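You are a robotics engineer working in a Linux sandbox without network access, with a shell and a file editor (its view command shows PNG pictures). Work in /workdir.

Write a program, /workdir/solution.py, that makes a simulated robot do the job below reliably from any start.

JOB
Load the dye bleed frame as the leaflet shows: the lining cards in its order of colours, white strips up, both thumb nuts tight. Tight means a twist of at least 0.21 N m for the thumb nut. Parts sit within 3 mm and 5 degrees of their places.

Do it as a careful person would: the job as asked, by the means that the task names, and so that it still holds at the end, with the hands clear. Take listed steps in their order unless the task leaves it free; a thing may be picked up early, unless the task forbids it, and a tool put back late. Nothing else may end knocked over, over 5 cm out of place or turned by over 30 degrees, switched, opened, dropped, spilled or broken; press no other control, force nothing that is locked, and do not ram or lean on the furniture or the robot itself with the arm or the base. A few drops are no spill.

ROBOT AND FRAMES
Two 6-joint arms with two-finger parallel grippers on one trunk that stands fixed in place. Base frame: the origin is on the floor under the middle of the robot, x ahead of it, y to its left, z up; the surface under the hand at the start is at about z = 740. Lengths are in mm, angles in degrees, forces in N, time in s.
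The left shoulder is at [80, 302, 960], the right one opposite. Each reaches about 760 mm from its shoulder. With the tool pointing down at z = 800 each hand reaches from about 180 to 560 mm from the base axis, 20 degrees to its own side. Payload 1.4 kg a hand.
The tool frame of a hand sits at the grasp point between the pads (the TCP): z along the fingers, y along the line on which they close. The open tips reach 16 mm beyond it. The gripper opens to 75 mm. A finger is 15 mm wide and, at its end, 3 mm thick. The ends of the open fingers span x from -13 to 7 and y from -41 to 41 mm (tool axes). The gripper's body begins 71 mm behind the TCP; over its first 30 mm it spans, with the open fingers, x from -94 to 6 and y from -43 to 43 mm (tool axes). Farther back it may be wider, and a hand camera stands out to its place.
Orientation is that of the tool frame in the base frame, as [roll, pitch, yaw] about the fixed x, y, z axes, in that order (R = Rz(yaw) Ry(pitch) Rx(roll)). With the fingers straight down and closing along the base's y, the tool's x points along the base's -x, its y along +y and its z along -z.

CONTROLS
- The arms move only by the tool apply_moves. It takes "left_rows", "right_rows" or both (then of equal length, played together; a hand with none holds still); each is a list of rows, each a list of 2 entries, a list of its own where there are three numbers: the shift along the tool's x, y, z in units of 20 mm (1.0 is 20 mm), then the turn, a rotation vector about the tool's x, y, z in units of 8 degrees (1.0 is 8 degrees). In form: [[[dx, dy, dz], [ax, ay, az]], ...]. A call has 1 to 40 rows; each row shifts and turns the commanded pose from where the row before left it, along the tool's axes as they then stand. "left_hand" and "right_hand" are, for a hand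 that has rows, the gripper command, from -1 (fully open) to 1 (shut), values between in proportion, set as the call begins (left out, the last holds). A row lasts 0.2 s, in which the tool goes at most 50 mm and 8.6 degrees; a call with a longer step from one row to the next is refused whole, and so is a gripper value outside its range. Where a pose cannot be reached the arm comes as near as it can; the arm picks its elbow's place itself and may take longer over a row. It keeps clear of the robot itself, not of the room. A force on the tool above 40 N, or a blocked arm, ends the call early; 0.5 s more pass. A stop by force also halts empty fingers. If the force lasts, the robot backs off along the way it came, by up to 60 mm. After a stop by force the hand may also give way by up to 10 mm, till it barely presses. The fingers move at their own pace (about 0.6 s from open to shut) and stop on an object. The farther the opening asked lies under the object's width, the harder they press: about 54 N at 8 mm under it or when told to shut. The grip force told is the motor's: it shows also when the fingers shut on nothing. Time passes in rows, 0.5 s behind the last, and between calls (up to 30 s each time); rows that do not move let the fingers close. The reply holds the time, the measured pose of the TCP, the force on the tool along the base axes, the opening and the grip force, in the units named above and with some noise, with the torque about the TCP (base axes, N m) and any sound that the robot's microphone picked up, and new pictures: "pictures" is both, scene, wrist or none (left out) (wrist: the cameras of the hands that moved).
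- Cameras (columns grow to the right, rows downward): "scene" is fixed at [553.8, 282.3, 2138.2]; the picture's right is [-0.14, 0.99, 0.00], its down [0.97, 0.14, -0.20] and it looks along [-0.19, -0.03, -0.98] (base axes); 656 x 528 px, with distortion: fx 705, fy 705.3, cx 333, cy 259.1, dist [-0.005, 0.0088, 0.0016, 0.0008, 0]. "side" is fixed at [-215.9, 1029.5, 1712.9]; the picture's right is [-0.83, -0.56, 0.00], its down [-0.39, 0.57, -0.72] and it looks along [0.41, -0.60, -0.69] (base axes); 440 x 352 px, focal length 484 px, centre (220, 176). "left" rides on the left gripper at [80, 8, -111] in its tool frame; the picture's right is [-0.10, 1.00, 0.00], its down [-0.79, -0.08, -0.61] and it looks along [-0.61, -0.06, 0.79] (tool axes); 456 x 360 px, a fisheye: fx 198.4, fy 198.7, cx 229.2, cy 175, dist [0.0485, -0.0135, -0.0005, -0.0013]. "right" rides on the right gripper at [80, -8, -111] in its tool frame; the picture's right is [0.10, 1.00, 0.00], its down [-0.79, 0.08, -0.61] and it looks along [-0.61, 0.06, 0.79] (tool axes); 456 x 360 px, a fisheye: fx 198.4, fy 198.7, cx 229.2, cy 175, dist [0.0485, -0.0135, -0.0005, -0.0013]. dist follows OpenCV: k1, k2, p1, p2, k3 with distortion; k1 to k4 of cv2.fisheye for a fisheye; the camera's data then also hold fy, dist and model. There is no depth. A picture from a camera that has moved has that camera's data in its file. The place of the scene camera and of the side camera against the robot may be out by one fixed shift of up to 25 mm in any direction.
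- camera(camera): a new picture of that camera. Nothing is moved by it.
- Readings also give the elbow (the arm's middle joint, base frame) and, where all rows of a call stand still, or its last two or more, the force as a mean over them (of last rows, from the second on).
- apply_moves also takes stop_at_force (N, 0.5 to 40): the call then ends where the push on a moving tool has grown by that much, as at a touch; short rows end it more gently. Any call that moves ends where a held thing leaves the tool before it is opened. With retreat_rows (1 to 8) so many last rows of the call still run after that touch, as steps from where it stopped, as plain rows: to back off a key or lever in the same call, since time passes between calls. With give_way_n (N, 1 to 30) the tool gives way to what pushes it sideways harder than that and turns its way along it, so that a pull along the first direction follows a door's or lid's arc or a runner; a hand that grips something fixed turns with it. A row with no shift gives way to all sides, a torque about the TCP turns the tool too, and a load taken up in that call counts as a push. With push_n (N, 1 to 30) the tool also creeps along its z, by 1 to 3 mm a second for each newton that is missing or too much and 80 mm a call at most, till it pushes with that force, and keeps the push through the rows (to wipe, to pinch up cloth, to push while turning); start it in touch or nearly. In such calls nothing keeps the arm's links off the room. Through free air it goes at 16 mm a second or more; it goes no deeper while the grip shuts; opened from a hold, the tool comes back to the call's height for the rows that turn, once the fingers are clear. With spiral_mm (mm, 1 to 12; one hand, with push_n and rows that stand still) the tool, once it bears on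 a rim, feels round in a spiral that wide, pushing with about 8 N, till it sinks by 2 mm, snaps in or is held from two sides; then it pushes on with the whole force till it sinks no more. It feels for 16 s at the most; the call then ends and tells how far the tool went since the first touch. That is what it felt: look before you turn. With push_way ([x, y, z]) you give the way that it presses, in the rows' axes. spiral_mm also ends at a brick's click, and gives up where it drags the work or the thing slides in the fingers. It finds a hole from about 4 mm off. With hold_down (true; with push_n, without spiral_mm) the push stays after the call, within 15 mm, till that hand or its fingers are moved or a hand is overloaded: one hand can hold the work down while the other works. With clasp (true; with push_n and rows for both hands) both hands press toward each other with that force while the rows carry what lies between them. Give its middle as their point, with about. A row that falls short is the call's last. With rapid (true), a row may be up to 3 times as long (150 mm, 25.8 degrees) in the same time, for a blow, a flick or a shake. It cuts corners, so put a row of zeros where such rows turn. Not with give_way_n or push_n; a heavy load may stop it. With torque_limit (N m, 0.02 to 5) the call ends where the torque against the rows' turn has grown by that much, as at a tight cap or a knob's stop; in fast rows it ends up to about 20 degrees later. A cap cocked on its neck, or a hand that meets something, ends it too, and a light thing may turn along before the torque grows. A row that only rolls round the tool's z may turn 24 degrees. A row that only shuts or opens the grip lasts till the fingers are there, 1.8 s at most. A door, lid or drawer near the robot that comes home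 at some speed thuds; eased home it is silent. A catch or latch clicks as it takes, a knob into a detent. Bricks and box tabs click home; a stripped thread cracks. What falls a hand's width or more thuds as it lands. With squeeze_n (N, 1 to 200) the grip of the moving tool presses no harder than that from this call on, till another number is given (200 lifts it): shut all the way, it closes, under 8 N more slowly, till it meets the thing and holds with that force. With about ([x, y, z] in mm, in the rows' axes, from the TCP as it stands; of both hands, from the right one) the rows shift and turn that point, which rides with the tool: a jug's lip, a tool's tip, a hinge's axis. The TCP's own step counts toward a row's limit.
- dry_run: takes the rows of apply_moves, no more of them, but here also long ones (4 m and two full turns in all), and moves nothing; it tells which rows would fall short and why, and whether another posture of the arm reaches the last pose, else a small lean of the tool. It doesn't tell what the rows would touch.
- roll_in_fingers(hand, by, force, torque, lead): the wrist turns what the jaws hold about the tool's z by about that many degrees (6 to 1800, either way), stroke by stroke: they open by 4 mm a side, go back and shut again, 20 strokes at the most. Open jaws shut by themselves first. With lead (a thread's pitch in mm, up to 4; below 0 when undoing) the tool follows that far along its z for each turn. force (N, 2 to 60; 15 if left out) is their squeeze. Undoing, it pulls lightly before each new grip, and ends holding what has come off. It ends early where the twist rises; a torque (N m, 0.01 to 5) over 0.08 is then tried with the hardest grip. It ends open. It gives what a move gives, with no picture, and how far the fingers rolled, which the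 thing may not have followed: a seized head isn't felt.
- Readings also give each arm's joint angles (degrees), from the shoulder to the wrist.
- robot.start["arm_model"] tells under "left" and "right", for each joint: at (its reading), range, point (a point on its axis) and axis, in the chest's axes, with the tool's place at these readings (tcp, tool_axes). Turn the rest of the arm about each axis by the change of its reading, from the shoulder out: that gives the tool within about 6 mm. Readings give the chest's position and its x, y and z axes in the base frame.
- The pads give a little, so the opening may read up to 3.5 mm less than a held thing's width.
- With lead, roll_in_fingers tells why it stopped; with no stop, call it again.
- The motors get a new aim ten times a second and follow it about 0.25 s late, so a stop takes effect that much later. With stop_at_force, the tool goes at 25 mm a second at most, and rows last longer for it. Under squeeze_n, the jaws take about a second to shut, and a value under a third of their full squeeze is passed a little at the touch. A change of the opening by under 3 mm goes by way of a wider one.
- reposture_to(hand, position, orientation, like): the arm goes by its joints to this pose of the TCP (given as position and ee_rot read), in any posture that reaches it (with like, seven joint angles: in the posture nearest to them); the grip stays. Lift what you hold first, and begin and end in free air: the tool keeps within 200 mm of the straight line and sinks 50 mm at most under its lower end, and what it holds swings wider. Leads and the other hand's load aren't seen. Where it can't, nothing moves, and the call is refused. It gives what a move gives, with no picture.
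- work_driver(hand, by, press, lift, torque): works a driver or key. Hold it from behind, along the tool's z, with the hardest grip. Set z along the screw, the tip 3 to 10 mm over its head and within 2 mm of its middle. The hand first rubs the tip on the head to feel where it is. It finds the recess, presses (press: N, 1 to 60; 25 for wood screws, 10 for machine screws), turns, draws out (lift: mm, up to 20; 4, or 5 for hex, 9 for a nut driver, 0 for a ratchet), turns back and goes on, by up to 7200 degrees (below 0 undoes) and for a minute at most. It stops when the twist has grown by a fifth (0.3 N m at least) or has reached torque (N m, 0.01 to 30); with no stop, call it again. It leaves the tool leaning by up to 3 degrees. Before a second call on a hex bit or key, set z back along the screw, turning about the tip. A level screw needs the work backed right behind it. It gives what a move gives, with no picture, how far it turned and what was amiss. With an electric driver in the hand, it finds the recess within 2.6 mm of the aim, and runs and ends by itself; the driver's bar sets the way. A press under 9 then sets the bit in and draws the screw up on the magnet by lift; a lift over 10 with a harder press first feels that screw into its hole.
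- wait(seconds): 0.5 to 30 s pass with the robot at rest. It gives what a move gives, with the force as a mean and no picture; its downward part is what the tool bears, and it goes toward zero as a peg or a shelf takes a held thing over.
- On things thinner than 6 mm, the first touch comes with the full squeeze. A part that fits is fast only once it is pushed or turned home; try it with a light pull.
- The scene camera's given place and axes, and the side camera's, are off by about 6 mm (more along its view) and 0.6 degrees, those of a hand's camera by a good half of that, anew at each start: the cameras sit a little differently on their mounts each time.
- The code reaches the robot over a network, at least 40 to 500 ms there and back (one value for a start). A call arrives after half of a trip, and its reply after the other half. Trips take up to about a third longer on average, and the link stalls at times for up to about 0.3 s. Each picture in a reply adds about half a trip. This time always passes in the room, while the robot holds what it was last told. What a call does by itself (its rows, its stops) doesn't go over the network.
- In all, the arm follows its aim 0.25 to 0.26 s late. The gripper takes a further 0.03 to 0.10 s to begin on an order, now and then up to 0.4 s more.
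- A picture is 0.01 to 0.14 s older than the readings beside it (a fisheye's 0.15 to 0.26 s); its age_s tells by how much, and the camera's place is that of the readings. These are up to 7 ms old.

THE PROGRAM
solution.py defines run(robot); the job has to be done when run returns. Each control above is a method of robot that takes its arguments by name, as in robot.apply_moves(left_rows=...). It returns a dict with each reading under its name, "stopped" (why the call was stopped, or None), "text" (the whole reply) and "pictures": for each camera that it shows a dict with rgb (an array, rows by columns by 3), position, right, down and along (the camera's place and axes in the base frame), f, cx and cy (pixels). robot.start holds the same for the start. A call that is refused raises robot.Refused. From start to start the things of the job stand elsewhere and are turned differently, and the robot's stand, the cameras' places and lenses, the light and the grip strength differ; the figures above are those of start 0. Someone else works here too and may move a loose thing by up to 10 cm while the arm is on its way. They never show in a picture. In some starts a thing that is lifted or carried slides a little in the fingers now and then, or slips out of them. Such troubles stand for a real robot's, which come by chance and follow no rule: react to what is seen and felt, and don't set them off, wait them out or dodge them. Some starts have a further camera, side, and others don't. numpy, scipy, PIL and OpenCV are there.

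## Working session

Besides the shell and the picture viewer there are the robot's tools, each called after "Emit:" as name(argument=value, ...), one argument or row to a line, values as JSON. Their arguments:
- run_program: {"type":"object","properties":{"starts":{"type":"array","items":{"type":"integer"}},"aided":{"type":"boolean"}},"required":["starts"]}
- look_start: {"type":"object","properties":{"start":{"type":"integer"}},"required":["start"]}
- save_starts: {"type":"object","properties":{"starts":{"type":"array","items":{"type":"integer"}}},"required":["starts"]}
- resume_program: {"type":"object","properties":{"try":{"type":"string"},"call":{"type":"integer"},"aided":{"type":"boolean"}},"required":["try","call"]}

Start 0 reads:
t: 0.0
left_position: [304.6, 337.0, 981.8]
left_ee_rot: [179.6, 0.1, 179.4]
left_contact_force: [0.2, 0.5, -0.1]
left_moment: [0.01, 0.03, 0.01]
left_grip_width: 75.0
left_grip_force: 0.0
left_joint angles: [-7.0, 3.9, 0.0, 100.2, 75.8, 90.4, -7.6]
left_elbow: [98.2, 304.9, 1223.0]
right_position: [273.4, 19.5, 982.7]
right_ee_rot: [179.9, 0.5, -179.8]
right_contact_force: [-0.2, 1.6, 0.1]
right_moment: [0.02, -0.01, -0.02]
right_grip_width: 75.0
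right_grip_force: 0.1
right_joint angles: [51.3, 32.0, 0.0, 62.8, 84.9, 90.3, 51.1]
right_elbow: [160.0, -174.9, 1184.0]
chest position: [-0.1, 0.1, 959.9]
chest axes: [[1.0, -0.0004, 0.0], [0.0004, 1.0, 0.0], [0.0, 0.0, 1.0]]
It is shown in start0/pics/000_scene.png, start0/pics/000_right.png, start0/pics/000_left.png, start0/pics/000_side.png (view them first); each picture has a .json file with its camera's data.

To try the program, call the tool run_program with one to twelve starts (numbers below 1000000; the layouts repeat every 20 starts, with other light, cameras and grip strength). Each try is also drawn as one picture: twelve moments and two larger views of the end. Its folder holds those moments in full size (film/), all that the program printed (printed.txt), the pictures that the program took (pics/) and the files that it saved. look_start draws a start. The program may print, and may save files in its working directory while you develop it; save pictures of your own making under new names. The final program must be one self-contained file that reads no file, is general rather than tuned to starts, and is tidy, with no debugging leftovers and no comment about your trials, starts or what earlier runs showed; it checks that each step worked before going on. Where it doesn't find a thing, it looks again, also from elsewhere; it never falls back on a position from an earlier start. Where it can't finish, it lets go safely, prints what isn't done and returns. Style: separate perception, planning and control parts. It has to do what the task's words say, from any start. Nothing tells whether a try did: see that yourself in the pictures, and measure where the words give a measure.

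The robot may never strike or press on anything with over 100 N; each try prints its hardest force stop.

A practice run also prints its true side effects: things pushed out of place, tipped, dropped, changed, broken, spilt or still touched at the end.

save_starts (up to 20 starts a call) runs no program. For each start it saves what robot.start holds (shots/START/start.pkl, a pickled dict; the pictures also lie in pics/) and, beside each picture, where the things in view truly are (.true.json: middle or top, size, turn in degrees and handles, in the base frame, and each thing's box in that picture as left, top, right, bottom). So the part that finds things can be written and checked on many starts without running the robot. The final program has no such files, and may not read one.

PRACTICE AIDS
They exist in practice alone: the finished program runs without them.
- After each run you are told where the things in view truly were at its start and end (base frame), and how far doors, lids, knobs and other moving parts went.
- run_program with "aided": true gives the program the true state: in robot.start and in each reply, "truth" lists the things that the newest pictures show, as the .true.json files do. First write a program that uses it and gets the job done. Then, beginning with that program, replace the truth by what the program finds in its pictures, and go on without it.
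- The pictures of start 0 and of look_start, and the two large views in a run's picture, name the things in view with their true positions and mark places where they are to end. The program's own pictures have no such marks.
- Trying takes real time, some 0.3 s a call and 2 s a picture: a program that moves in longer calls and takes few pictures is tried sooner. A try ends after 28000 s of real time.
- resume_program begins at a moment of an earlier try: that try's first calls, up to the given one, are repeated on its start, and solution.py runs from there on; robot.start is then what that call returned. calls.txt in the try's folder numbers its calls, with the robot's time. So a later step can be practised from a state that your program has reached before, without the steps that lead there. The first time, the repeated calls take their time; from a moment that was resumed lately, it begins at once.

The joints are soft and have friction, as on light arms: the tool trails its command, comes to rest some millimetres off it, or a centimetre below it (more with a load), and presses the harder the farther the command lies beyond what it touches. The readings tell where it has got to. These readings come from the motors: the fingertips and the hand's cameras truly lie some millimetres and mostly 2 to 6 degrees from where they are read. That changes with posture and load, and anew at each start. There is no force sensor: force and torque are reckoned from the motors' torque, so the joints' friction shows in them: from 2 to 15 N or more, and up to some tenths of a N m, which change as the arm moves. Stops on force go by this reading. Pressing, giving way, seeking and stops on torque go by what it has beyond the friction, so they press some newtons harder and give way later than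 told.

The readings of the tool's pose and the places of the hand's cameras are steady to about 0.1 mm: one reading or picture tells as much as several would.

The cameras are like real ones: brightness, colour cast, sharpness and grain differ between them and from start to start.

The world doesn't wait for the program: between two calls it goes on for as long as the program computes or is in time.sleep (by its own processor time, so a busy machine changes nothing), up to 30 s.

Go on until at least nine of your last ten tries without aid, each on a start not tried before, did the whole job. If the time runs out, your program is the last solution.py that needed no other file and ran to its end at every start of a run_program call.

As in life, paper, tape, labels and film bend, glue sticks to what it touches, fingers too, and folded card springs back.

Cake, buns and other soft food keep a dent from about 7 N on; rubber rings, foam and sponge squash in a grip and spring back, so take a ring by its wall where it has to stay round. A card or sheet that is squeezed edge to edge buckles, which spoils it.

```bash
cd /workdir && ls -laR . | head -50 && for f in start0/pics/*.json; do echo $f; cat $f; echo; done; nproc; free -g; python3 -c "import numpy, scipy, cv2, PIL, sys; print(sys.version, numpy.__version__, scipy.__version__, cv2.__version__, PIL.__version__)"
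```

```text
.:
total 16
drwxr-xr-x  4 agent agent 4096 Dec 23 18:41 .
drwxr-xr-x 22 root  root  4096 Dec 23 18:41 ..
drwxr-xr-x  2 agent agent 4096 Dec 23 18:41 pics
drwxr-xr-x  3 agent agent 4096 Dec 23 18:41 start0

./pics:
total 8
drwxr-xr-x 2 agent agent 4096 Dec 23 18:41 .
drwxr-xr-x 4 agent agent 4096 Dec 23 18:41 ..

./start0:
total 12
drwxr-xr-x 3 agent agent 4096 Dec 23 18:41 .
drwxr-xr-x 4 agent agent 4096 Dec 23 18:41 ..
drwxr-xr-x 2 agent agent 4096 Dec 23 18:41 pics

./start0/pics:
total 1304
drwxr-xr-x 2 agent agent   4096 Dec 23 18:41 .
drwxr-xr-x 3 agent agent   4096 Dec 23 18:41 ..
-rw-r--r-- 1 agent agent    272 Jan  1  1970 000_left.json
-rw-r--r-- 1 agent agent 242456 Jan  1  1970 000_left.png
-rw-r--r-- 1 agent agent    272 Jan  1  1970 000_right.json
-rw-r--r-- 1 agent agent 242663 Jan  1  1970 000_right.png
-rw-r--r-- 1 agent agent    272 Jan  1  1970 000_scene.json
-rw-r--r-- 1 agent agent 545980 Jan  1  1970 000_scene.png
-rw-r--r-- 1 agent agent    197 Jan  1  1970 000_side.json
-rw-r--r-- 1 agent agent 269017 Jan  1  1970 000_side.png
start0/pics/000_left.json
{"position": [224.5, 343.9, 1093.0], "right": [0.109, 0.994, 0.0074], "down": [0.7852, -0.0907, 0.6125], "along": [0.6096, -0.061, -0.7904], "f": 198.4, "cx": 229.2, "cy": 175.0, "fy": 198.7, "dist": [0.0485, -0.0135, -0.0005, -0.0013], "model": "fisheye", "age_s": 0.228}
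start0/pics/000_right.json
{"position": [192.1, 11.2, 1092.9], "right": [-0.1001, 0.995, 0.0007], "down": [0.7818, 0.0782, 0.6185], "along": [0.6154, 0.0625, -0.7857], "f": 198.4, "cx": 229.2, "cy": 175.0, "fy": 198.7, "dist": [0.0485, -0.0135, -0.0005, -0.0013], "model": "fisheye", "age_s": 0.188}
start0/pics/000_scene.json
{"position": [553.8, 282.3, 2138.2], "right": [-0.1433, 0.9897, 0.0], "down": [0.9706, 0.1405, -0.1956], "along": [-0.1936, -0.028, -0.9807], "f": 705.0, "cx": 333.0, "cy": 259.1, "fy": 705.3, "dist": [-0.005, 0.0088, 0.0016, 0.0008, 0], "model": "radial", "age_s": 0.051}
start0/pics/000_side.json
{"position": [-215.9, 1029.5, 1712.9], "right": [-0.8264, -0.563, 0.0], "down": [-0.3884, 0.5701, -0.724], "along": [0.4076, -0.5984, -0.6898], "f": 483.6, "cx": 220.0, "cy": 176.0, "age_s": 0.024}
2
               total        used        free      shared  buff/cache   available
Mem:               3           0           3           0           0           3
Swap:              0           0           0
3.13.15 (main, Aug  5 2026, 12:25:43) [GCC 15.3.0] 2.3.5 1.16.1 4.12.0 12.3.0
```

View /workdir/start0/pics/000_scene.png

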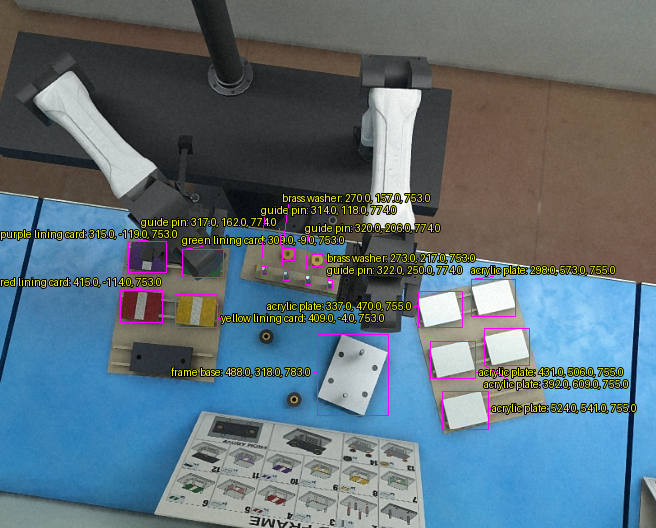

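View /workdir/start0/pics/000_right.png

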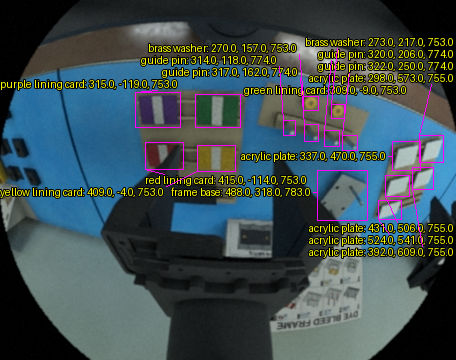

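View /workdir/start0/pics/000_left.png

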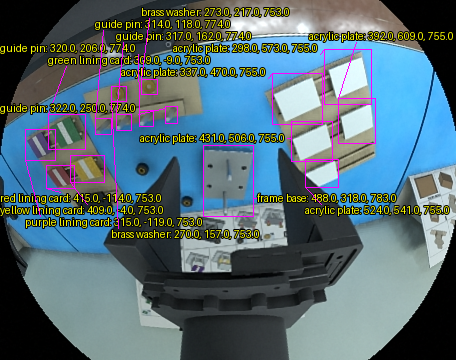

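View /workdir/start0/pics/000_side.png

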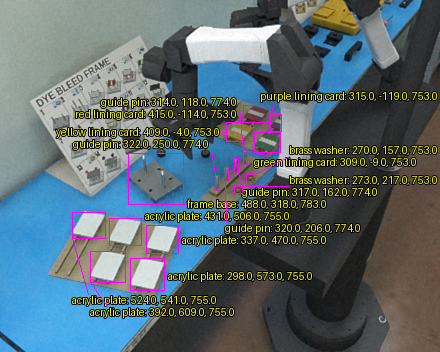

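Emit:
save_starts(
  starts=[0,1,2,3,4,5,6,7,8,9,10,11,12,13,14,15,16,17,18,19],
)

```text
shots/0: start.pkl, pics/000_scene.true.json, pics/000_right.true.json, pics/000_left.true.json, pics/000_side.true.json
shots/1: start.pkl, pics/000_scene.true.json, pics/000_right.true.json, pics/000_left.true.json, pics/000_side.true.json
shots/2: start.pkl, pics/000_scene.true.json, pics/000_right.true.json, pics/000_left.true.json, pics/000_side.true.json
shots/3: start.pkl, pics/000_scene.true.json, pics/000_right.true.json, pics/000_left.true.json, pics/000_side.true.json
shots/4: start.pkl, pics/000_scene.true.json, pics/000_right.true.json, pics/000_left.true.json, pics/000_side.true.json
shots/5: start.pkl, pics/000_scene.true.json, pics/000_right.true.json, pics/000_left.true.json, pics/000_side.true.json
shots/6: start.pkl, pics/000_scene.true.json, pics/000_right.true.json, pics/000_left.true.json, pics/000_side.true.json
shots/7: start.pkl, pics/000_scene.true.json, pics/000_right.true.json, pics/000_left.true.json, pics/000_side.true.json
shots/8: start.pkl, pics/000_scene.true.json, pics/000_right.true.json, pics/000_left.true.json, pics/000_side.true.json
shots/9: start.pkl, pics/000_scene.true.json, pics/000_right.true.json, pics/000_left.true.json, pics/000_side.true.json
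shots/10: start.pkl, pics/000_scene.true.json, pics/000_right.true.json, pics/000_left.true.json, pics/000_side.true.json
shots/11: start.pkl, pics/000_scene.true.json, pics/000_right.true.json, pics/000_left.true.json, pics/000_side.true.json
shots/12: start.pkl, pics/000_scene.true.json, pics/000_right.true.json, pics/000_left.true.json, pics/000_side.true.json
shots/13: start.pkl, pics/000_scene.true.json, pics/000_right.true.json, pics/000_left.true.json, pics/000_side.true.json
shots/14: start.pkl, pics/000_scene.true.json, pics/000_right.true.json, pics/000_left.true.json, pics/000_side.true.json
shots/15: start.pkl, pics/000_scene.true.json, pics/000_right.true.json, pics/000_left.true.json, pics/000_side.true.json
shots/16: start.pkl, pics/000_scene.true.json, pics/000_right.true.json, pics/000_left.true.json, pics/000_side.true.json
shots/17: start.pkl, pics/000_scene.true.json, pics/000_right.true.json, pics/000_left.true.json, pics/000_side.true.json
shots/18: start.pkl, pics/000_scene.true.json, pics/000_right.true.json, pics/000_left.true.json, pics/000_side.true.json
shots/19: start.pkl, pics/000_scene.true.json, pics/000_right.true.json, pics/000_left.true.json, pics/000_side.true.json
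```

```bash
cd /workdir && ls shots/0 shots/0/pics && cat shots/0/pics/000_scene.true.json && python3 -c "
import pickle
s=pickle.load(open('shots/0/start.pkl','rb'))
for k,v in s.items():
    if k=='pictures':
        for c,p in v.items(): print(c,{a:(b if a!='rgb' else b.shape) for a,b in p.items()})
    else: print(k,':',v)
"
```

```text
shots/0:
pics
start.pkl

shots/0/pics:
000_left.json
000_left.png
000_left.true.json
000_right.json
000_right.png
000_right.true.json
000_scene.json
000_scene.png
000_scene.true.json
000_side.json
000_side.png
000_side.true.json
{"time_s": 0.0, "things": [{"name": "frame base", "centre": [488.0, 318.0, 783.0], "size": [130.0, 96.0, 86.0], "yaw": -13.0, "tilt": 0, "foot_top_z": [740.0, 826.0], "box": [317, 334, 388, 415]}, {"name": "red lining card", "centre": [415.0, -114.0, 753.0], "size": [75.0, 57.0, 3.0], "yaw": -87.0, "tilt": 0, "foot_top_z": [752.0, 755.0], "box": [120, 290, 162, 322]}, {"name": "acrylic plate", "centre": [337.0, 470.0, 755.0], "size": [76.0, 58.0, 6.0], "yaw": -69.0, "tilt": 0, "foot_top_z": [752.0, 758.0], "box": [418, 291, 462, 327]}, {"name": "green lining card", "centre": [309.0, -9.0, 753.0], "size": [75.0, 57.0, 3.0], "yaw": -87.0, "tilt": 0, "foot_top_z": [752.0, 755.0], "box": [182, 249, 223, 277]}, {"name": "acrylic plate", "centre": [298.0, 573.0, 755.0], "size": [76.0, 58.0, 6.0], "yaw": -69.0, "tilt": 0, "foot_top_z": [752.0, 758.0], "box": [471, 279, 515, 316]}, {"name": "yellow lining card", "centre": [409.0, -4.0, 753.0], "size": [75.0, 57.0, 3.0], "yaw": -87.0, "tilt": 0, "foot_top_z": [752.0, 755.0], "box": [175, 294, 217, 327]}, {"name": "acrylic plate", "centre": [431.0, 506.0, 755.0], "size": [76.0, 58.0, 6.0], "yaw": -69.0, "tilt": 0, "foot_top_z": [752.0, 758.0], "box": [430, 341, 475, 378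]}, {"name": "acrylic plate", "centre": [524.0, 541.0, 755.0], "size": [76.0, 58.0, 6.0], "yaw": -69.0, "tilt": 0, "foot_top_z": [752.0, 758.0], "box": [442, 391, 488, 429]}, {"name": "purple lining card", "centre": [315.0, -119.0, 753.0], "size": [75.0, 57.0, 3.0], "yaw": -87.0, "tilt": 0, "foot_top_z": [752.0, 755.0], "box": [128, 241, 166, 272]}, {"name": "guide pin", "centre": [322.0, 250.0, 774.0], "size": [10.0, 10.0, 60.0], "yaw": -94.0, "tilt": 0, "foot_top_z": [744.0, 804.0], "box": [327, 280, 332, 289]}, {"name": "guide pin", "centre": [320.0, 206.0, 774.0], "size": [10.0, 10.0, 60.0], "yaw": -94.0, "tilt": 0, "foot_top_z": [744.0, 804.0], "box": [305, 275, 311, 284]}, {"name": "guide pin", "centre": [317.0, 162.0, 774.0], "size": [10.0, 10.0, 60.0], "yaw": -94.0, "tilt": 0, "foot_top_z": [744.0, 804.0], "box": [283, 271, 289, 280]}, {"name": "acrylic plate", "centre": [392.0, 609.0, 755.0], "size": [76.0, 58.0, 6.0], "yaw": -69.0, "tilt": 0, "foot_top_z": [752.0, 758.0], "box": [484, 328, 529, 365]}, {"name": "guide pin", "centre": [314.0, 118.0, 774.0], "size": [10.0, 10.0, 60.0], "yaw": -94.0, "tilt": 0, "foot_top_z": [744.0, 804.0], "box": [261, 266, 267, 275]}, {"name": "brass washer", "centre": [273.0, 217.0, 753.0], "size": [24.0, 23.0, 3.0], "yaw": -94.0, "tilt": 0, "foot_top_z": [752.0, 755.0], "box": [311, 254, 323, 266]}, {"name": "brass washer", "centre": [270.0, 157.0, 753.0], "size": [24.0, 23.0, 3.0], "yaw": -94.0, "tilt": 0, "foot_top_z": [752.0, 755.0], "box": [282, 248, 294, 260]}]}stopped : None
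text : t: 0.0
left_position: [304.6, 337.0, 981.8]
left_ee_rot: [179.6, 0.1, 179.4]
left_contact_force: [0.2, 0.5, -0.1]
left_moment: [0.01, 0.03, 0.01]
left_grip_width: 75.0
left_grip_force: 0.0
left_joint angles: [-7.0, 3.9, 0.0, 100.2, 75.8, 90.4, -7.6]
left_elbow: [98.2, 304.9, 1223.0]
right_position: [273.4, 19.5, 982.7]
right_ee_rot: [179.9, 0.5, -179.8]
right_contact_force: [-0.2, 1.6, 0.1]
right_moment: [0.02, -0.01, -0.02]
right_grip_width: 75.0
right_grip_force: 0.1
right_joint angles: [51.3, 32.0, 0.0, 62.8, 84.9, 90.3, 51.1]
right_elbow: [160.0, -174.9, 1184.0]
chest position: [-0.1, 0.1, 959.9]
chest axes: [[1.0, -0.0004, 0.0], [0.0004, 1.0, 0.0], [0.0, 0.0, 1.0]]
t : 0.0
left_position : [304.6, 337.0, 981.8]
left_ee_rot : [179.6, 0.1, 179.4]
left_contact_force : [0.2, 0.5, -0.1]
left_moment : [0.01, 0.03, 0.01]
left_grip_width : 75.0
left_grip_force : 0.0
left_joint angles : [-7.0, 3.9, 0.0, 100.2, 75.8, 90.4, -7.6]
left_elbow : [98.2, 304.9, 1223.0]
right_position : [273.4, 19.5, 982.7]
right_ee_rot : [179.9, 0.5, -179.8]
right_contact_force : [-0.2, 1.6, 0.1]
right_moment : [0.02, -0.01, -0.02]
right_grip_width : 75.0
right_grip_force : 0.1
right_joint angles : [51.3, 32.0, 0.0, 62.8, 84.9, 90.3, 51.1]
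right_elbow : [160.0, -174.9, 1184.0]
chest position : [-0.1, 0.1, 959.9]
chest axes : [[1.0, -0.0004, 0.0], [0.0004, 1.0, 0.0], [0.0, 0.0, 1.0]]
scene {'position': array([ 553.8,  282.3, 2138.2]), 'right': array([-0.1433,  0.9897,  0.    ]), 'down': array([ 0.9706,  0.1405, -0.1956]), 'along': array([-0.1936, -0.028 , -0.9807]), 'f': 705.0, 'cx': 333.0, 'cy': 259.1, 'fy': 705.3, 'dist': array([-0.005 ,  0.0088,  0.0016,  0.0008,  0.    ]), 'model': 'radial', 'age_s': 0.051, 'rgb': (528, 656, 3)}
right {'position': array([ 192.1,   11.2, 1092.9]), 'right': array([-1.001e-01,  9.950e-01,  7.000e-04]), 'down': array([0.7818, 0.0782, 0.6185]), 'along': array([ 0.6154,  0.0625, -0.7857]), 'f': 198.4, 'cx': 229.2, 'cy': 175.0, 'fy': 198.7, 'dist': array([ 0.0485, -0.0135, -0.0005, -0.0013]), 'model': 'fisheye', 'age_s': 0.188, 'rgb': (360, 456, 3)}
left {'position': array([ 224.5,  343.9, 1093. ]), 'right': array([0.109 , 0.994 , 0.0074]), 'down': array([ 0.7852, -0.0907,  0.6125]), 'along': array([ 0.6096, -0.061 , -0.7904]), 'f': 198.4, 'cx': 229.2, 'cy': 175.0, 'fy': 198.7, 'dist': array([ 0.0485, -0.0135, -0.0005, -0.0013]), 'model': 'fisheye', 'age_s': 0.228, 'rgb': (360, 456, 3)}
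side {'position': array([-215.9, 1029.5, 1712.9]), 'right': array([-0.8264, -0.563 ,  0.    ]), 'down': array([-0.3884,  0.5701, -0.724 ]), 'along': array([ 0.4076, -0.5984, -0.6898]), 'f': 483.6, 'cx': 220.0, 'cy': 176.0, 'age_s': 0.024, 'rgb': (352, 440, 3)}
arm_model : {'left': {'at': [-7.02, 3.87, 0.0, 100.22, 75.76, 90.42, -7.6], 'range': [[-148.0, 173.0], [-88.0, 118.0], [0.0, 0.0], [2.0, 175.0], [-88.0, 88.0], [2.0, 178.0], [-118.0, 118.0]], 'point': [[60.0, 300.0, -40.9], [79.9, 302.4, 0.0], [79.9, 302.4, 0.0], [97.5, 304.6, 263.4], [347.9, 335.4, 262.0], [387.3, 340.3, 188.1], [348.1, 335.7, 152.7]], 'axis': [[0.0, 0.0, -1.0], [-0.1222, 0.9925, 0.0], [0.0, 0.0, 0.0], [-0.1222, 0.9925, 0.0], [-0.1222, 0.9925, 0.0], [0.9925, 0.1222, 0.0026], [-0.0017, -0.0076, 1.0]], 'slides': [False, False, False, False, False, False, False], 'tcp': [304.4, 337.2, 21.6], 'tool_axes': [[-0.9999, 0.0102, -0.0016], [0.0102, 0.9999, 0.0077], [0.0017, 0.0076, -1.0]]}, 'right': {'at': [51.33, 31.95, 0.0, 62.81, 84.85, 90.34, 51.08], 'range': [[-148.0, 173.0], [-88.0, 118.0], [0.0, 0.0], [2.0, 175.0], [-88.0, 88.0], [2.0, 178.0], [-118.0, 118.0]], 'point': [[60.0, -300.0, -40.9], [72.5, -284.4, 0.0], [72.5, -284.4, 0.0], [159.8, -175.3, 224.0], [315.5, 19.2, 263.5], [340.5, 50.4, 189.7], [316.1, 19.7, 154.2]], 'axis': [[0.0, 0.0, 1.0], [-0.7807, 0.6249, 0.0], [0.0, 0.0, 0.0], [-0.7807, 0.6249, 0.0], [-0.7807, 0.6249, 0.0], [-0.6249, -0.7807, -0.0068], [0.0088, 0.0016, -1.0]], 'slides': [False, False, False, False, False, False, False], 'tcp': [273.3, 19.7, 22.8], 'tool_axes': [[-1.0, -0.0042, -0.0088], [-0.0042, 1.0, 0.0016], [0.0088, 0.0016, -1.0]]}}
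```

```bash
cd /workdir && mkdir -p tmp && python3 -c "
import pickle,cv2,numpy as np
ims=[]
for i in range(20):
    s=pickle.load(open(f'shots/{i}/start.pkl','rb'))
    im=s['pictures']['scene']['rgb'][:,:,::-1].copy()
    print(i,list(s['pictures']),im.shape)
    cv2.putText(im,str(i),(10,30),0,1,(0,255,255),2)
    ims.append(cv2.resize(im,(656,528)))
for k in range(4):
    a=ims[k*6:k*6+6]
    while len(a)<6: a.append(a[0]*0)
    cv2.imwrite(f'tmp/scenes{k}.png',np.vstack([np.hstack(a[:3]),np.hstack(a[3:])]))
"
```

```text
0 ['scene', 'right', 'left', 'side'] (528, 656, 3)
1 ['scene', 'right', 'left', 'side'] (528, 656, 3)
2 ['scene', 'right', 'left', 'side'] (528, 656, 3)
3 ['scene', 'right', 'left', 'side'] (528, 656, 3)
4 ['scene', 'right', 'left', 'side'] (528, 656, 3)
5 ['scene', 'right', 'left', 'side'] (528, 656, 3)
6 ['scene', 'right', 'left', 'side'] (528, 656, 3)
7 ['scene', 'right', 'left', 'side'] (528, 656, 3)
8 ['scene', 'right', 'left', 'side'] (528, 656, 3)
9 ['scene', 'right', 'left', 'side'] (528, 656, 3)
10 ['scene', 'right', 'left', 'side'] (528, 656, 3)
11 ['scene', 'right', 'left', 'side'] (528, 656, 3)
12 ['scene', 'right', 'left', 'side'] (528, 656, 3)
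13 ['scene', 'right', 'left', 'side'] (528, 656, 3)
14 ['scene', 'right', 'left', 'side'] (528, 656, 3)
15 ['scene', 'right', 'left', 'side'] (528, 656, 3)
16 ['scene', 'right', 'left', 'side'] (528, 656, 3)
17 ['scene', 'right', 'left', 'side'] (528, 656, 3)
18 ['scene', 'right', 'left', 'side'] (528, 656, 3)
19 ['scene', 'right', 'left', 'side'] (528, 656, 3)
```

View /workdir/tmp/scenes0.png

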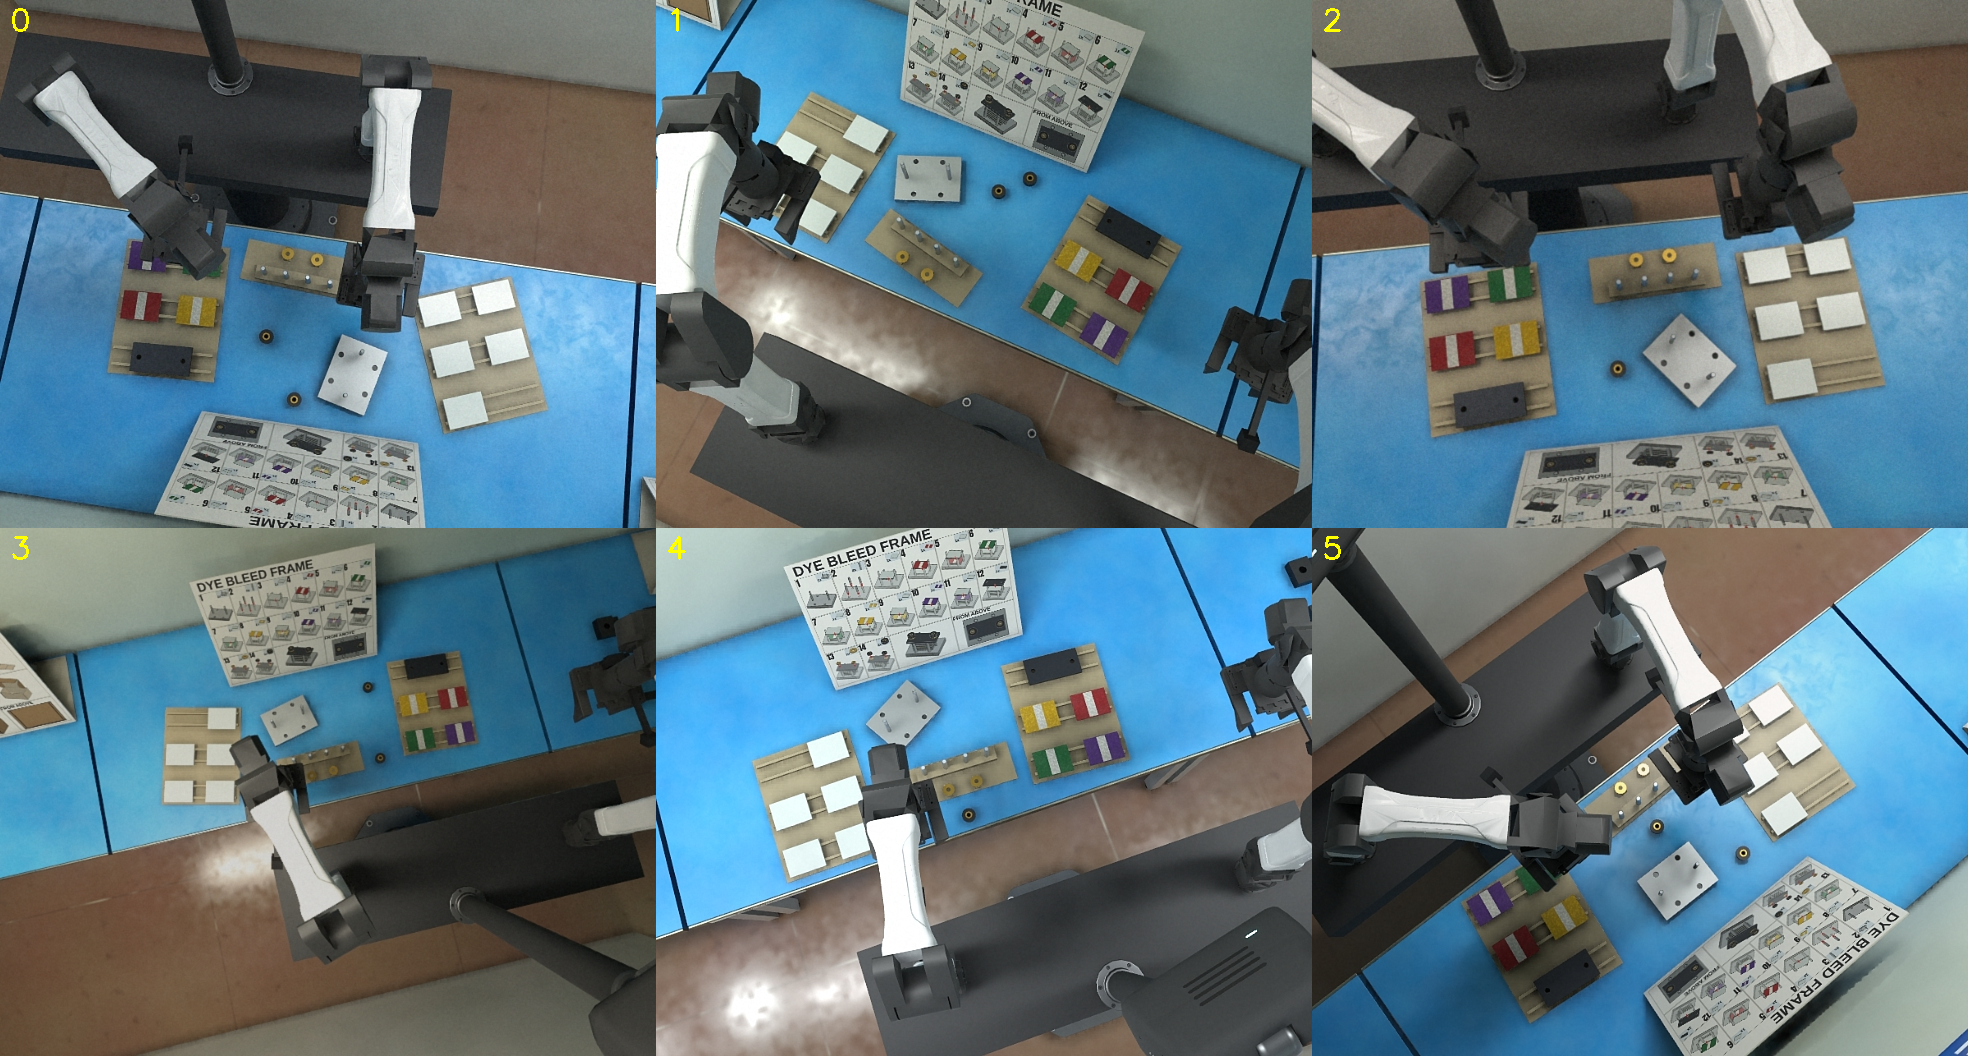

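View /workdir/tmp/scenes1.png

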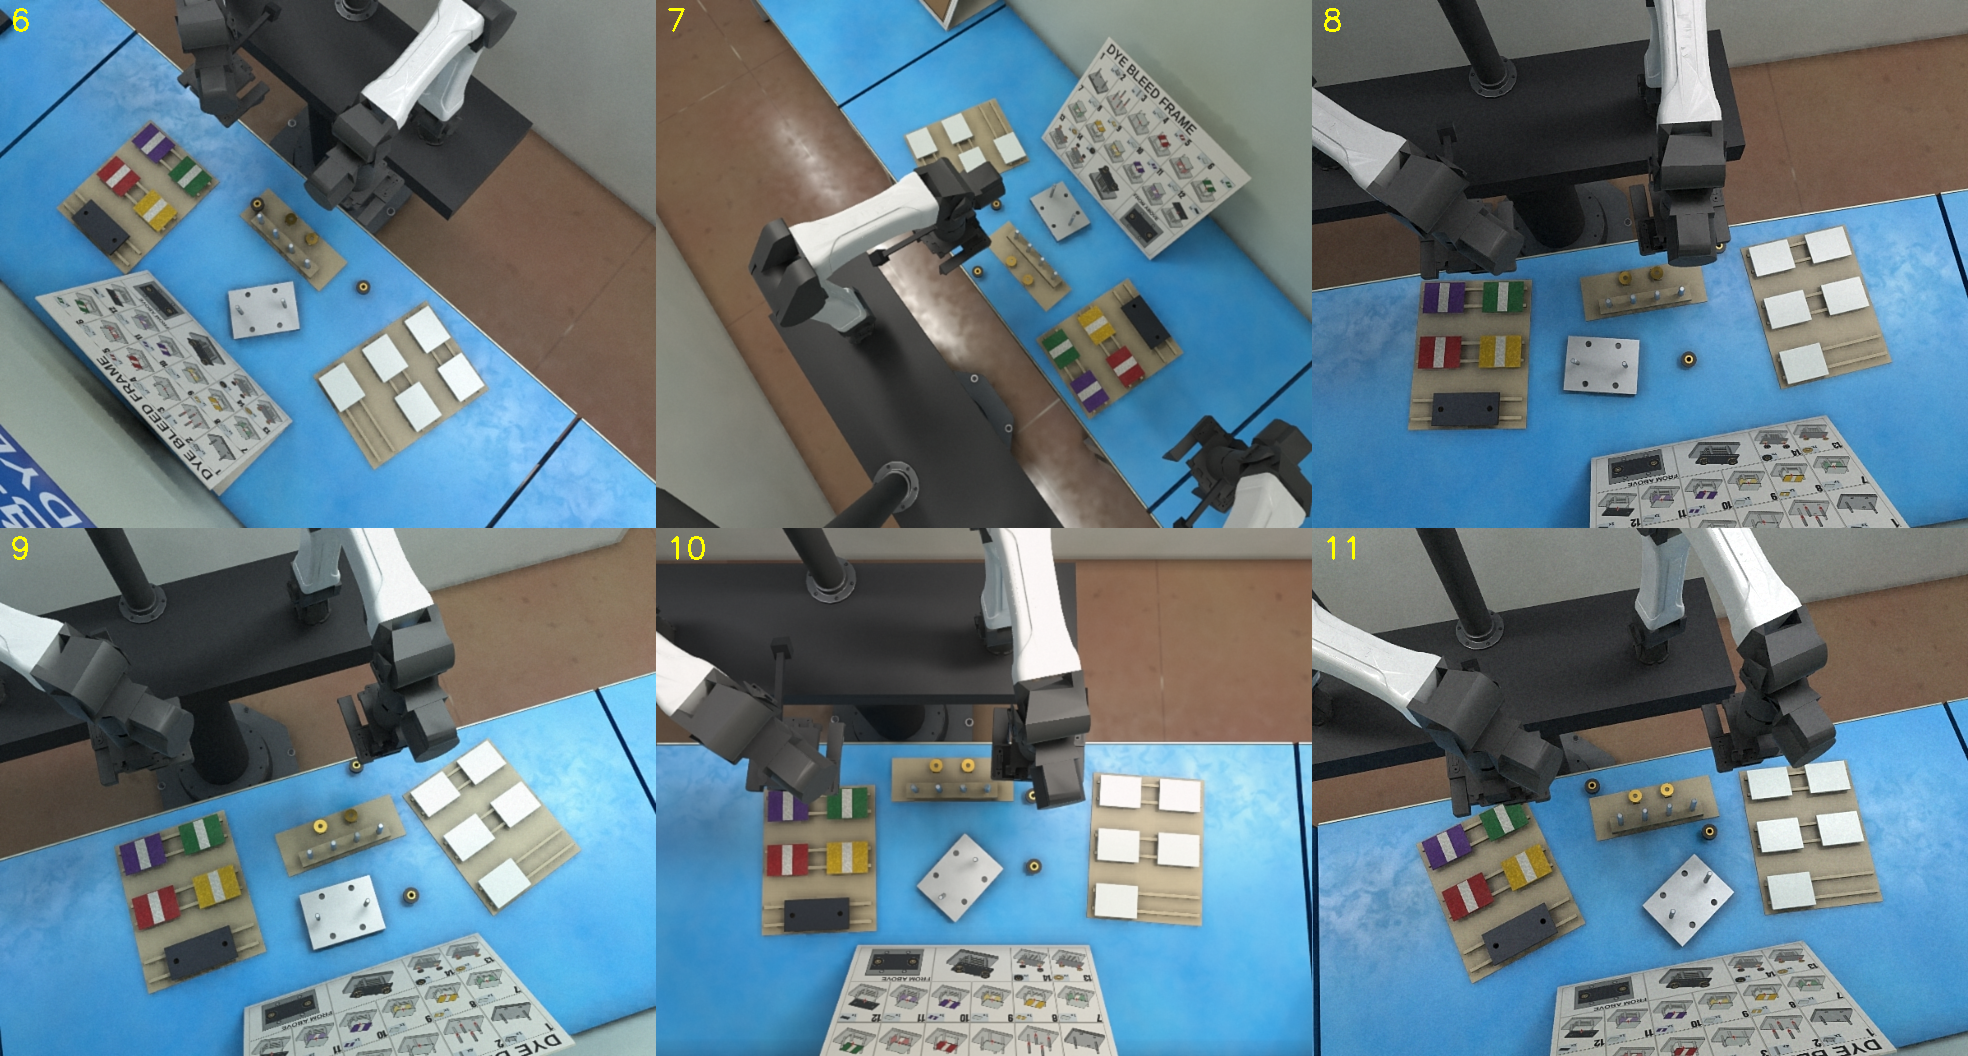

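View /workdir/tmp/scenes2.png

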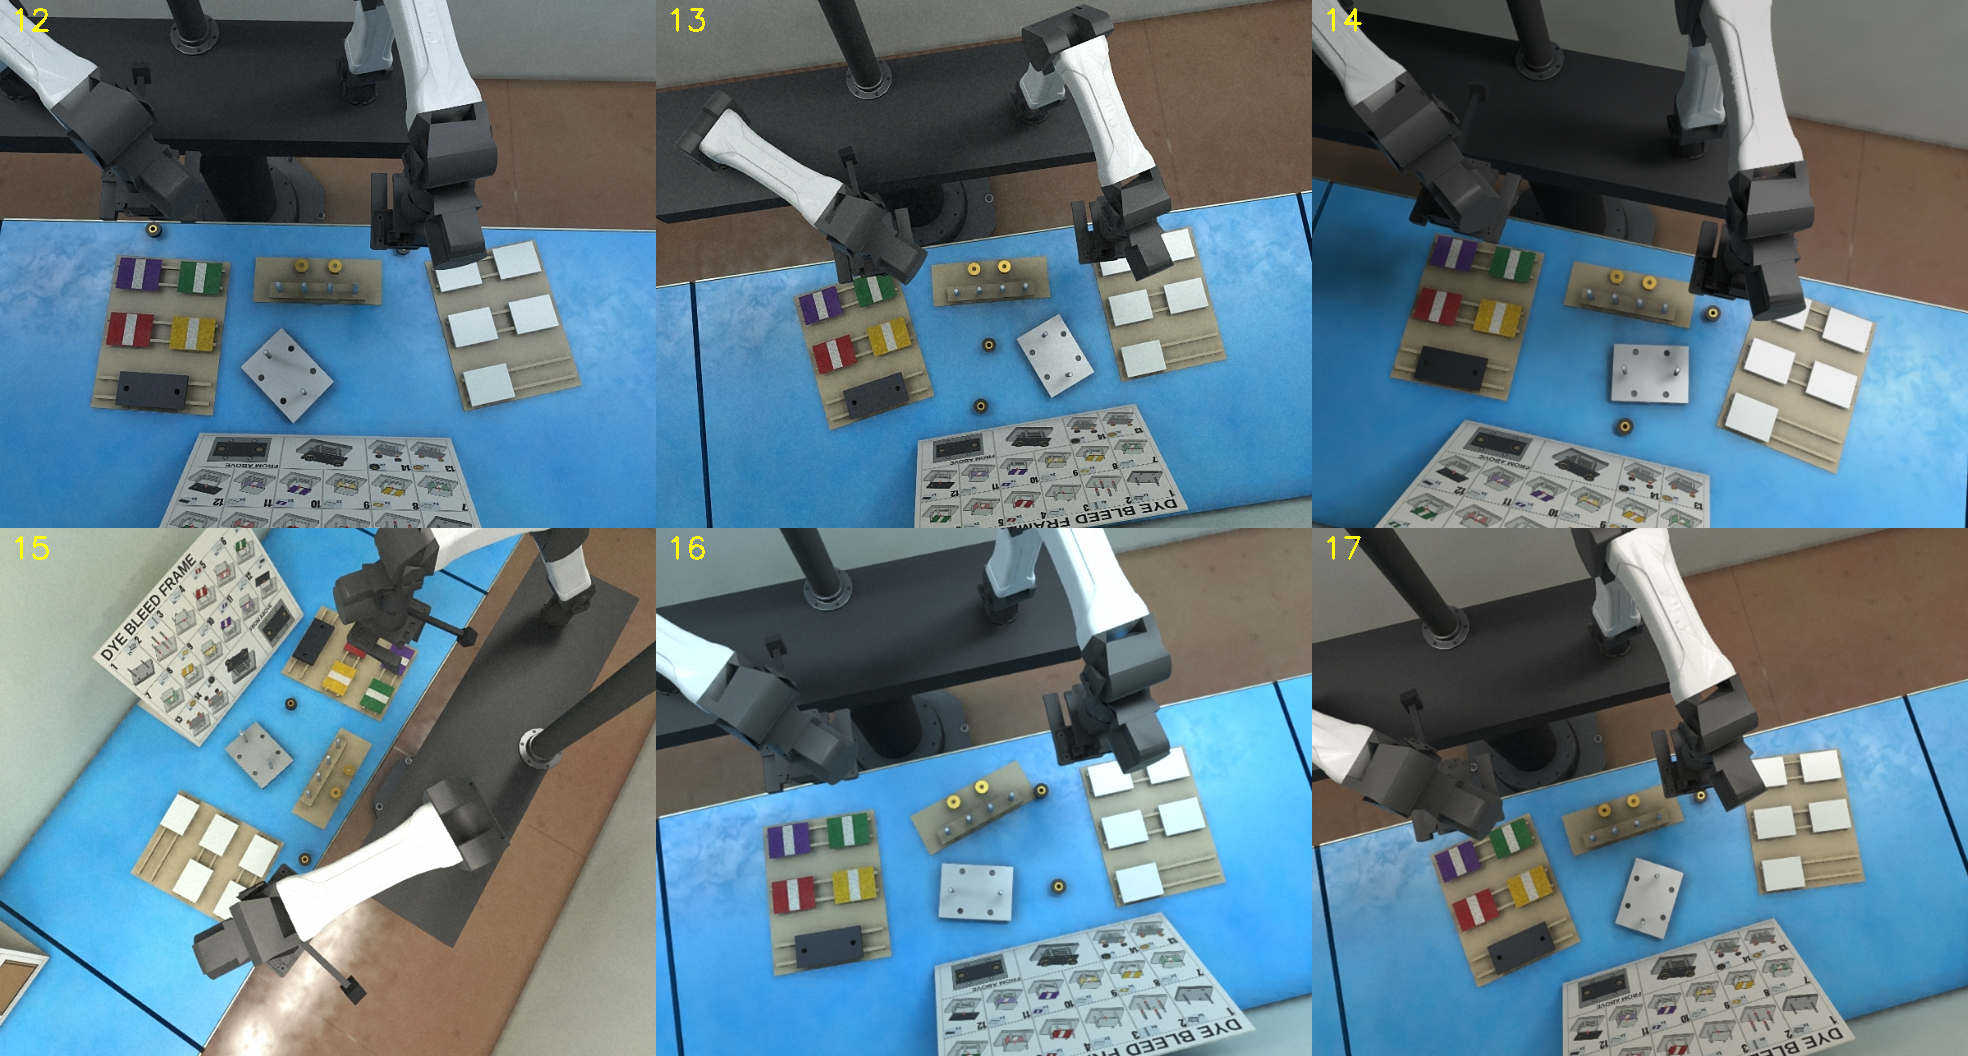

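```bash
cd /workdir && python3 -c "
import pickle,cv2,numpy as np
s=pickle.load(open('shots/1/start.pkl','rb'))
im=s['pictures']['scene']['rgb'][:,:,::-1]
cv2.imwrite('tmp/a.png',cv2.resize(im[0:190,230:500],None,fx=5,fy=5,interpolation=cv2.INTER_CUBIC))
s=pickle.load(open('shots/7/start.pkl','rb'))
im=s['pictures']['scene']['rgb'][:,:,::-1]
M=cv2.getRotationMatrix2D((490,150),45,5); M[:,2]+=np.array([650-490,500-150])
cv2.imwrite('tmp/b.png',cv2.warpAffine(im,M,(1300,1000),flags=cv2.INTER_CUBIC))
"
python3 - <<'E'
import json,glob
for i in range(20):
    seen={}
    for f in glob.glob(f'/workdir/shots/{i}/pics/*.true.json'):
        for t in json.load(open(f))['things']:
            seen[(t['name'],tuple(t['centre']))]=t
    if i==0:
        for k,t in sorted(seen.items()): print(t)
    print(i,len(seen),sorted(set(k[0] for k in seen)))
E
```

```text
{'name': 'acrylic plate', 'centre': [298.0, 573.0, 755.0], 'size': [76.0, 58.0, 6.0], 'yaw': -69.0, 'tilt': 0, 'foot_top_z': [752.0, 758.0], 'box': [324, 49, 371, 104]}
{'name': 'acrylic plate', 'centre': [337.0, 470.0, 755.0], 'size': [76.0, 58.0, 6.0], 'yaw': -69.0, 'tilt': 0, 'foot_top_z': [752.0, 758.0], 'box': [272, 73, 322, 124]}
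{'name': 'acrylic plate', 'centre': [392.0, 609.0, 755.0], 'size': [76.0, 58.0, 6.0], 'yaw': -69.0, 'tilt': 0, 'foot_top_z': [752.0, 758.0], 'box': [338, 98, 375, 143]}
{'name': 'acrylic plate', 'centre': [431.0, 506.0, 755.0], 'size': [76.0, 58.0, 6.0], 'yaw': -69.0, 'tilt': 0, 'foot_top_z': [752.0, 758.0], 'box': [291, 121, 332, 161]}
{'name': 'acrylic plate', 'centre': [524.0, 541.0, 755.0], 'size': [76.0, 58.0, 6.0], 'yaw': -69.0, 'tilt': 0, 'foot_top_z': [752.0, 758.0], 'box': [305, 159, 338, 187]}
{'name': 'brass washer', 'centre': [270.0, 157.0, 753.0], 'size': [24.0, 23.0, 3.0], 'yaw': -94.0, 'tilt': 0, 'foot_top_z': [752.0, 755.0], 'box': [111, 86, 126, 101]}
{'name': 'brass washer', 'centre': [273.0, 217.0, 753.0], 'size': [24.0, 23.0, 3.0], 'yaw': -94.0, 'tilt': 0, 'foot_top_z': [752.0, 755.0], 'box': [141, 79, 157, 94]}
{'name': 'frame base', 'centre': [488.0, 318.0, 783.0], 'size': [130.0, 96.0, 86.0], 'yaw': -13.0, 'tilt': 0, 'foot_top_z': [740.0, 826.0], 'box': [203, 145, 253, 216]}
{'name': 'green lining card', 'centre': [309.0, -9.0, 753.0], 'size': [75.0, 57.0, 3.0], 'yaw': -87.0, 'tilt': 0, 'foot_top_z': [752.0, 755.0], 'box': [48, 114, 85, 149]}
{'name': 'guide pin', 'centre': [314.0, 118.0, 774.0], 'size': [10.0, 10.0, 60.0], 'yaw': -94.0, 'tilt': 0, 'foot_top_z': [744.0, 804.0], 'box': [95, 118, 111, 134]}
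{'name': 'guide pin', 'centre': [317.0, 162.0, 774.0], 'size': [10.0, 10.0, 60.0], 'yaw': -94.0, 'tilt': 0, 'foot_top_z': [744.0, 804.0], 'box': [116, 114, 131, 130]}
{'name': 'guide pin', 'centre': [320.0, 206.0, 774.0], 'size': [10.0, 10.0, 60.0], 'yaw': -94.0, 'tilt': 0, 'foot_top_z': [744.0, 804.0], 'box': [139, 110, 153, 126]}
{'name': 'guide pin', 'centre': [322.0, 250.0, 774.0], 'size': [10.0, 10.0, 60.0], 'yaw': -94.0, 'tilt': 0, 'foot_top_z': [744.0, 804.0], 'box': [165, 106, 177, 123]}
{'name': 'purple lining card', 'centre': [315.0, -119.0, 753.0], 'size': [75.0, 57.0, 3.0], 'yaw': -87.0, 'tilt': 0, 'foot_top_z': [752.0, 755.0], 'box': [25, 129, 55, 160]}
{'name': 'red lining card', 'centre': [415.0, -114.0, 753.0], 'size': [75.0, 57.0, 3.0], 'yaw': -87.0, 'tilt': 0, 'foot_top_z': [752.0, 755.0], 'box': [46, 165, 74, 188]}
{'name': 'yellow lining card', 'centre': [409.0, -4.0, 753.0], 'size': [75.0, 57.0, 3.0], 'yaw': -87.0, 'tilt': 0, 'foot_top_z': [752.0, 755.0], 'box': [70, 155, 104, 182]}
0 16 ['acrylic plate', 'brass washer', 'frame base', 'green lining card', 'guide pin', 'purple lining card', 'red lining card', 'yellow lining card']
1 16 ['acrylic plate', 'brass washer', 'frame base', 'green lining card', 'guide pin', 'purple lining card', 'red lining card', 'yellow lining card']
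2 16 ['acrylic plate', 'brass washer', 'frame base', 'green lining card', 'guide pin', 'purple lining card', 'red lining card', 'yellow lining card']
3 16 ['acrylic plate', 'brass washer', 'frame base', 'green lining card', 'guide pin', 'purple lining card', 'red lining card', 'yellow lining card']
4 16 ['acrylic plate', 'brass washer', 'frame base', 'green lining card', 'guide pin', 'purple lining card', 'red lining card', 'yellow lining card']
5 16 ['acrylic plate', 'brass washer', 'frame base', 'green lining card', 'guide pin', 'purple lining card', 'red lining card', 'yellow lining card']
6 16 ['acrylic plate', 'brass washer', 'frame base', 'green lining card', 'guide pin', 'purple lining card', 'red lining card', 'yellow lining card']
7 16 ['acrylic plate', 'brass washer', 'frame base', 'green lining card', 'guide pin', 'purple lining card', 'red lining card', 'yellow lining card']
8 16 ['acrylic plate', 'brass washer', 'frame base', 'green lining card', 'guide pin', 'purple lining card', 'red lining card', 'yellow lining card']
9 16 ['acrylic plate', 'brass washer', 'frame base', 'green lining card', 'guide pin', 'purple lining card', 'red lining card', 'yellow lining card']
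10 16 ['acrylic plate', 'brass washer', 'frame base', 'green lining card', 'guide pin', 'purple lining card', 'red lining card', 'yellow lining card']
11 16 ['acrylic plate', 'brass washer', 'frame base', 'green lining card', 'guide pin', 'purple lining card', 'red lining card', 'yellow lining card']
12 16 ['acrylic plate', 'brass washer', 'frame base', 'green lining card', 'guide pin', 'purple lining card', 'red lining card', 'yellow lining card']
13 16 ['acrylic plate', 'brass washer', 'frame base', 'green lining card', 'guide pin', 'purple lining card', 'red lining card', 'yellow lining card']
14 16 ['acrylic plate', 'brass washer', 'frame base', 'green lining card', 'guide pin', 'purple lining card', 'red lining card', 'yellow lining card']
15 16 ['acrylic plate', 'brass washer', 'frame base', 'green lining card', 'guide pin', 'purple lining card', 'red lining card', 'yellow lining card']
16 16 ['acrylic plate', 'brass washer', 'frame base', 'green lining card', 'guide pin', 'purple lining card', 'red lining card', 'yellow lining card']
17 16 ['acrylic plate', 'brass washer', 'frame base', 'green lining card', 'guide pin', 'purple lining card', 'red lining card', 'yellow lining card']
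18 16 ['acrylic plate', 'brass washer', 'frame base', 'green lining card', 'guide pin', 'purple lining card', 'red lining card', 'yellow lining card']
19 16 ['acrylic plate', 'brass washer', 'frame base', 'green lining card', 'guide pin', 'purple lining card', 'red lining card', 'yellow lining card']
```

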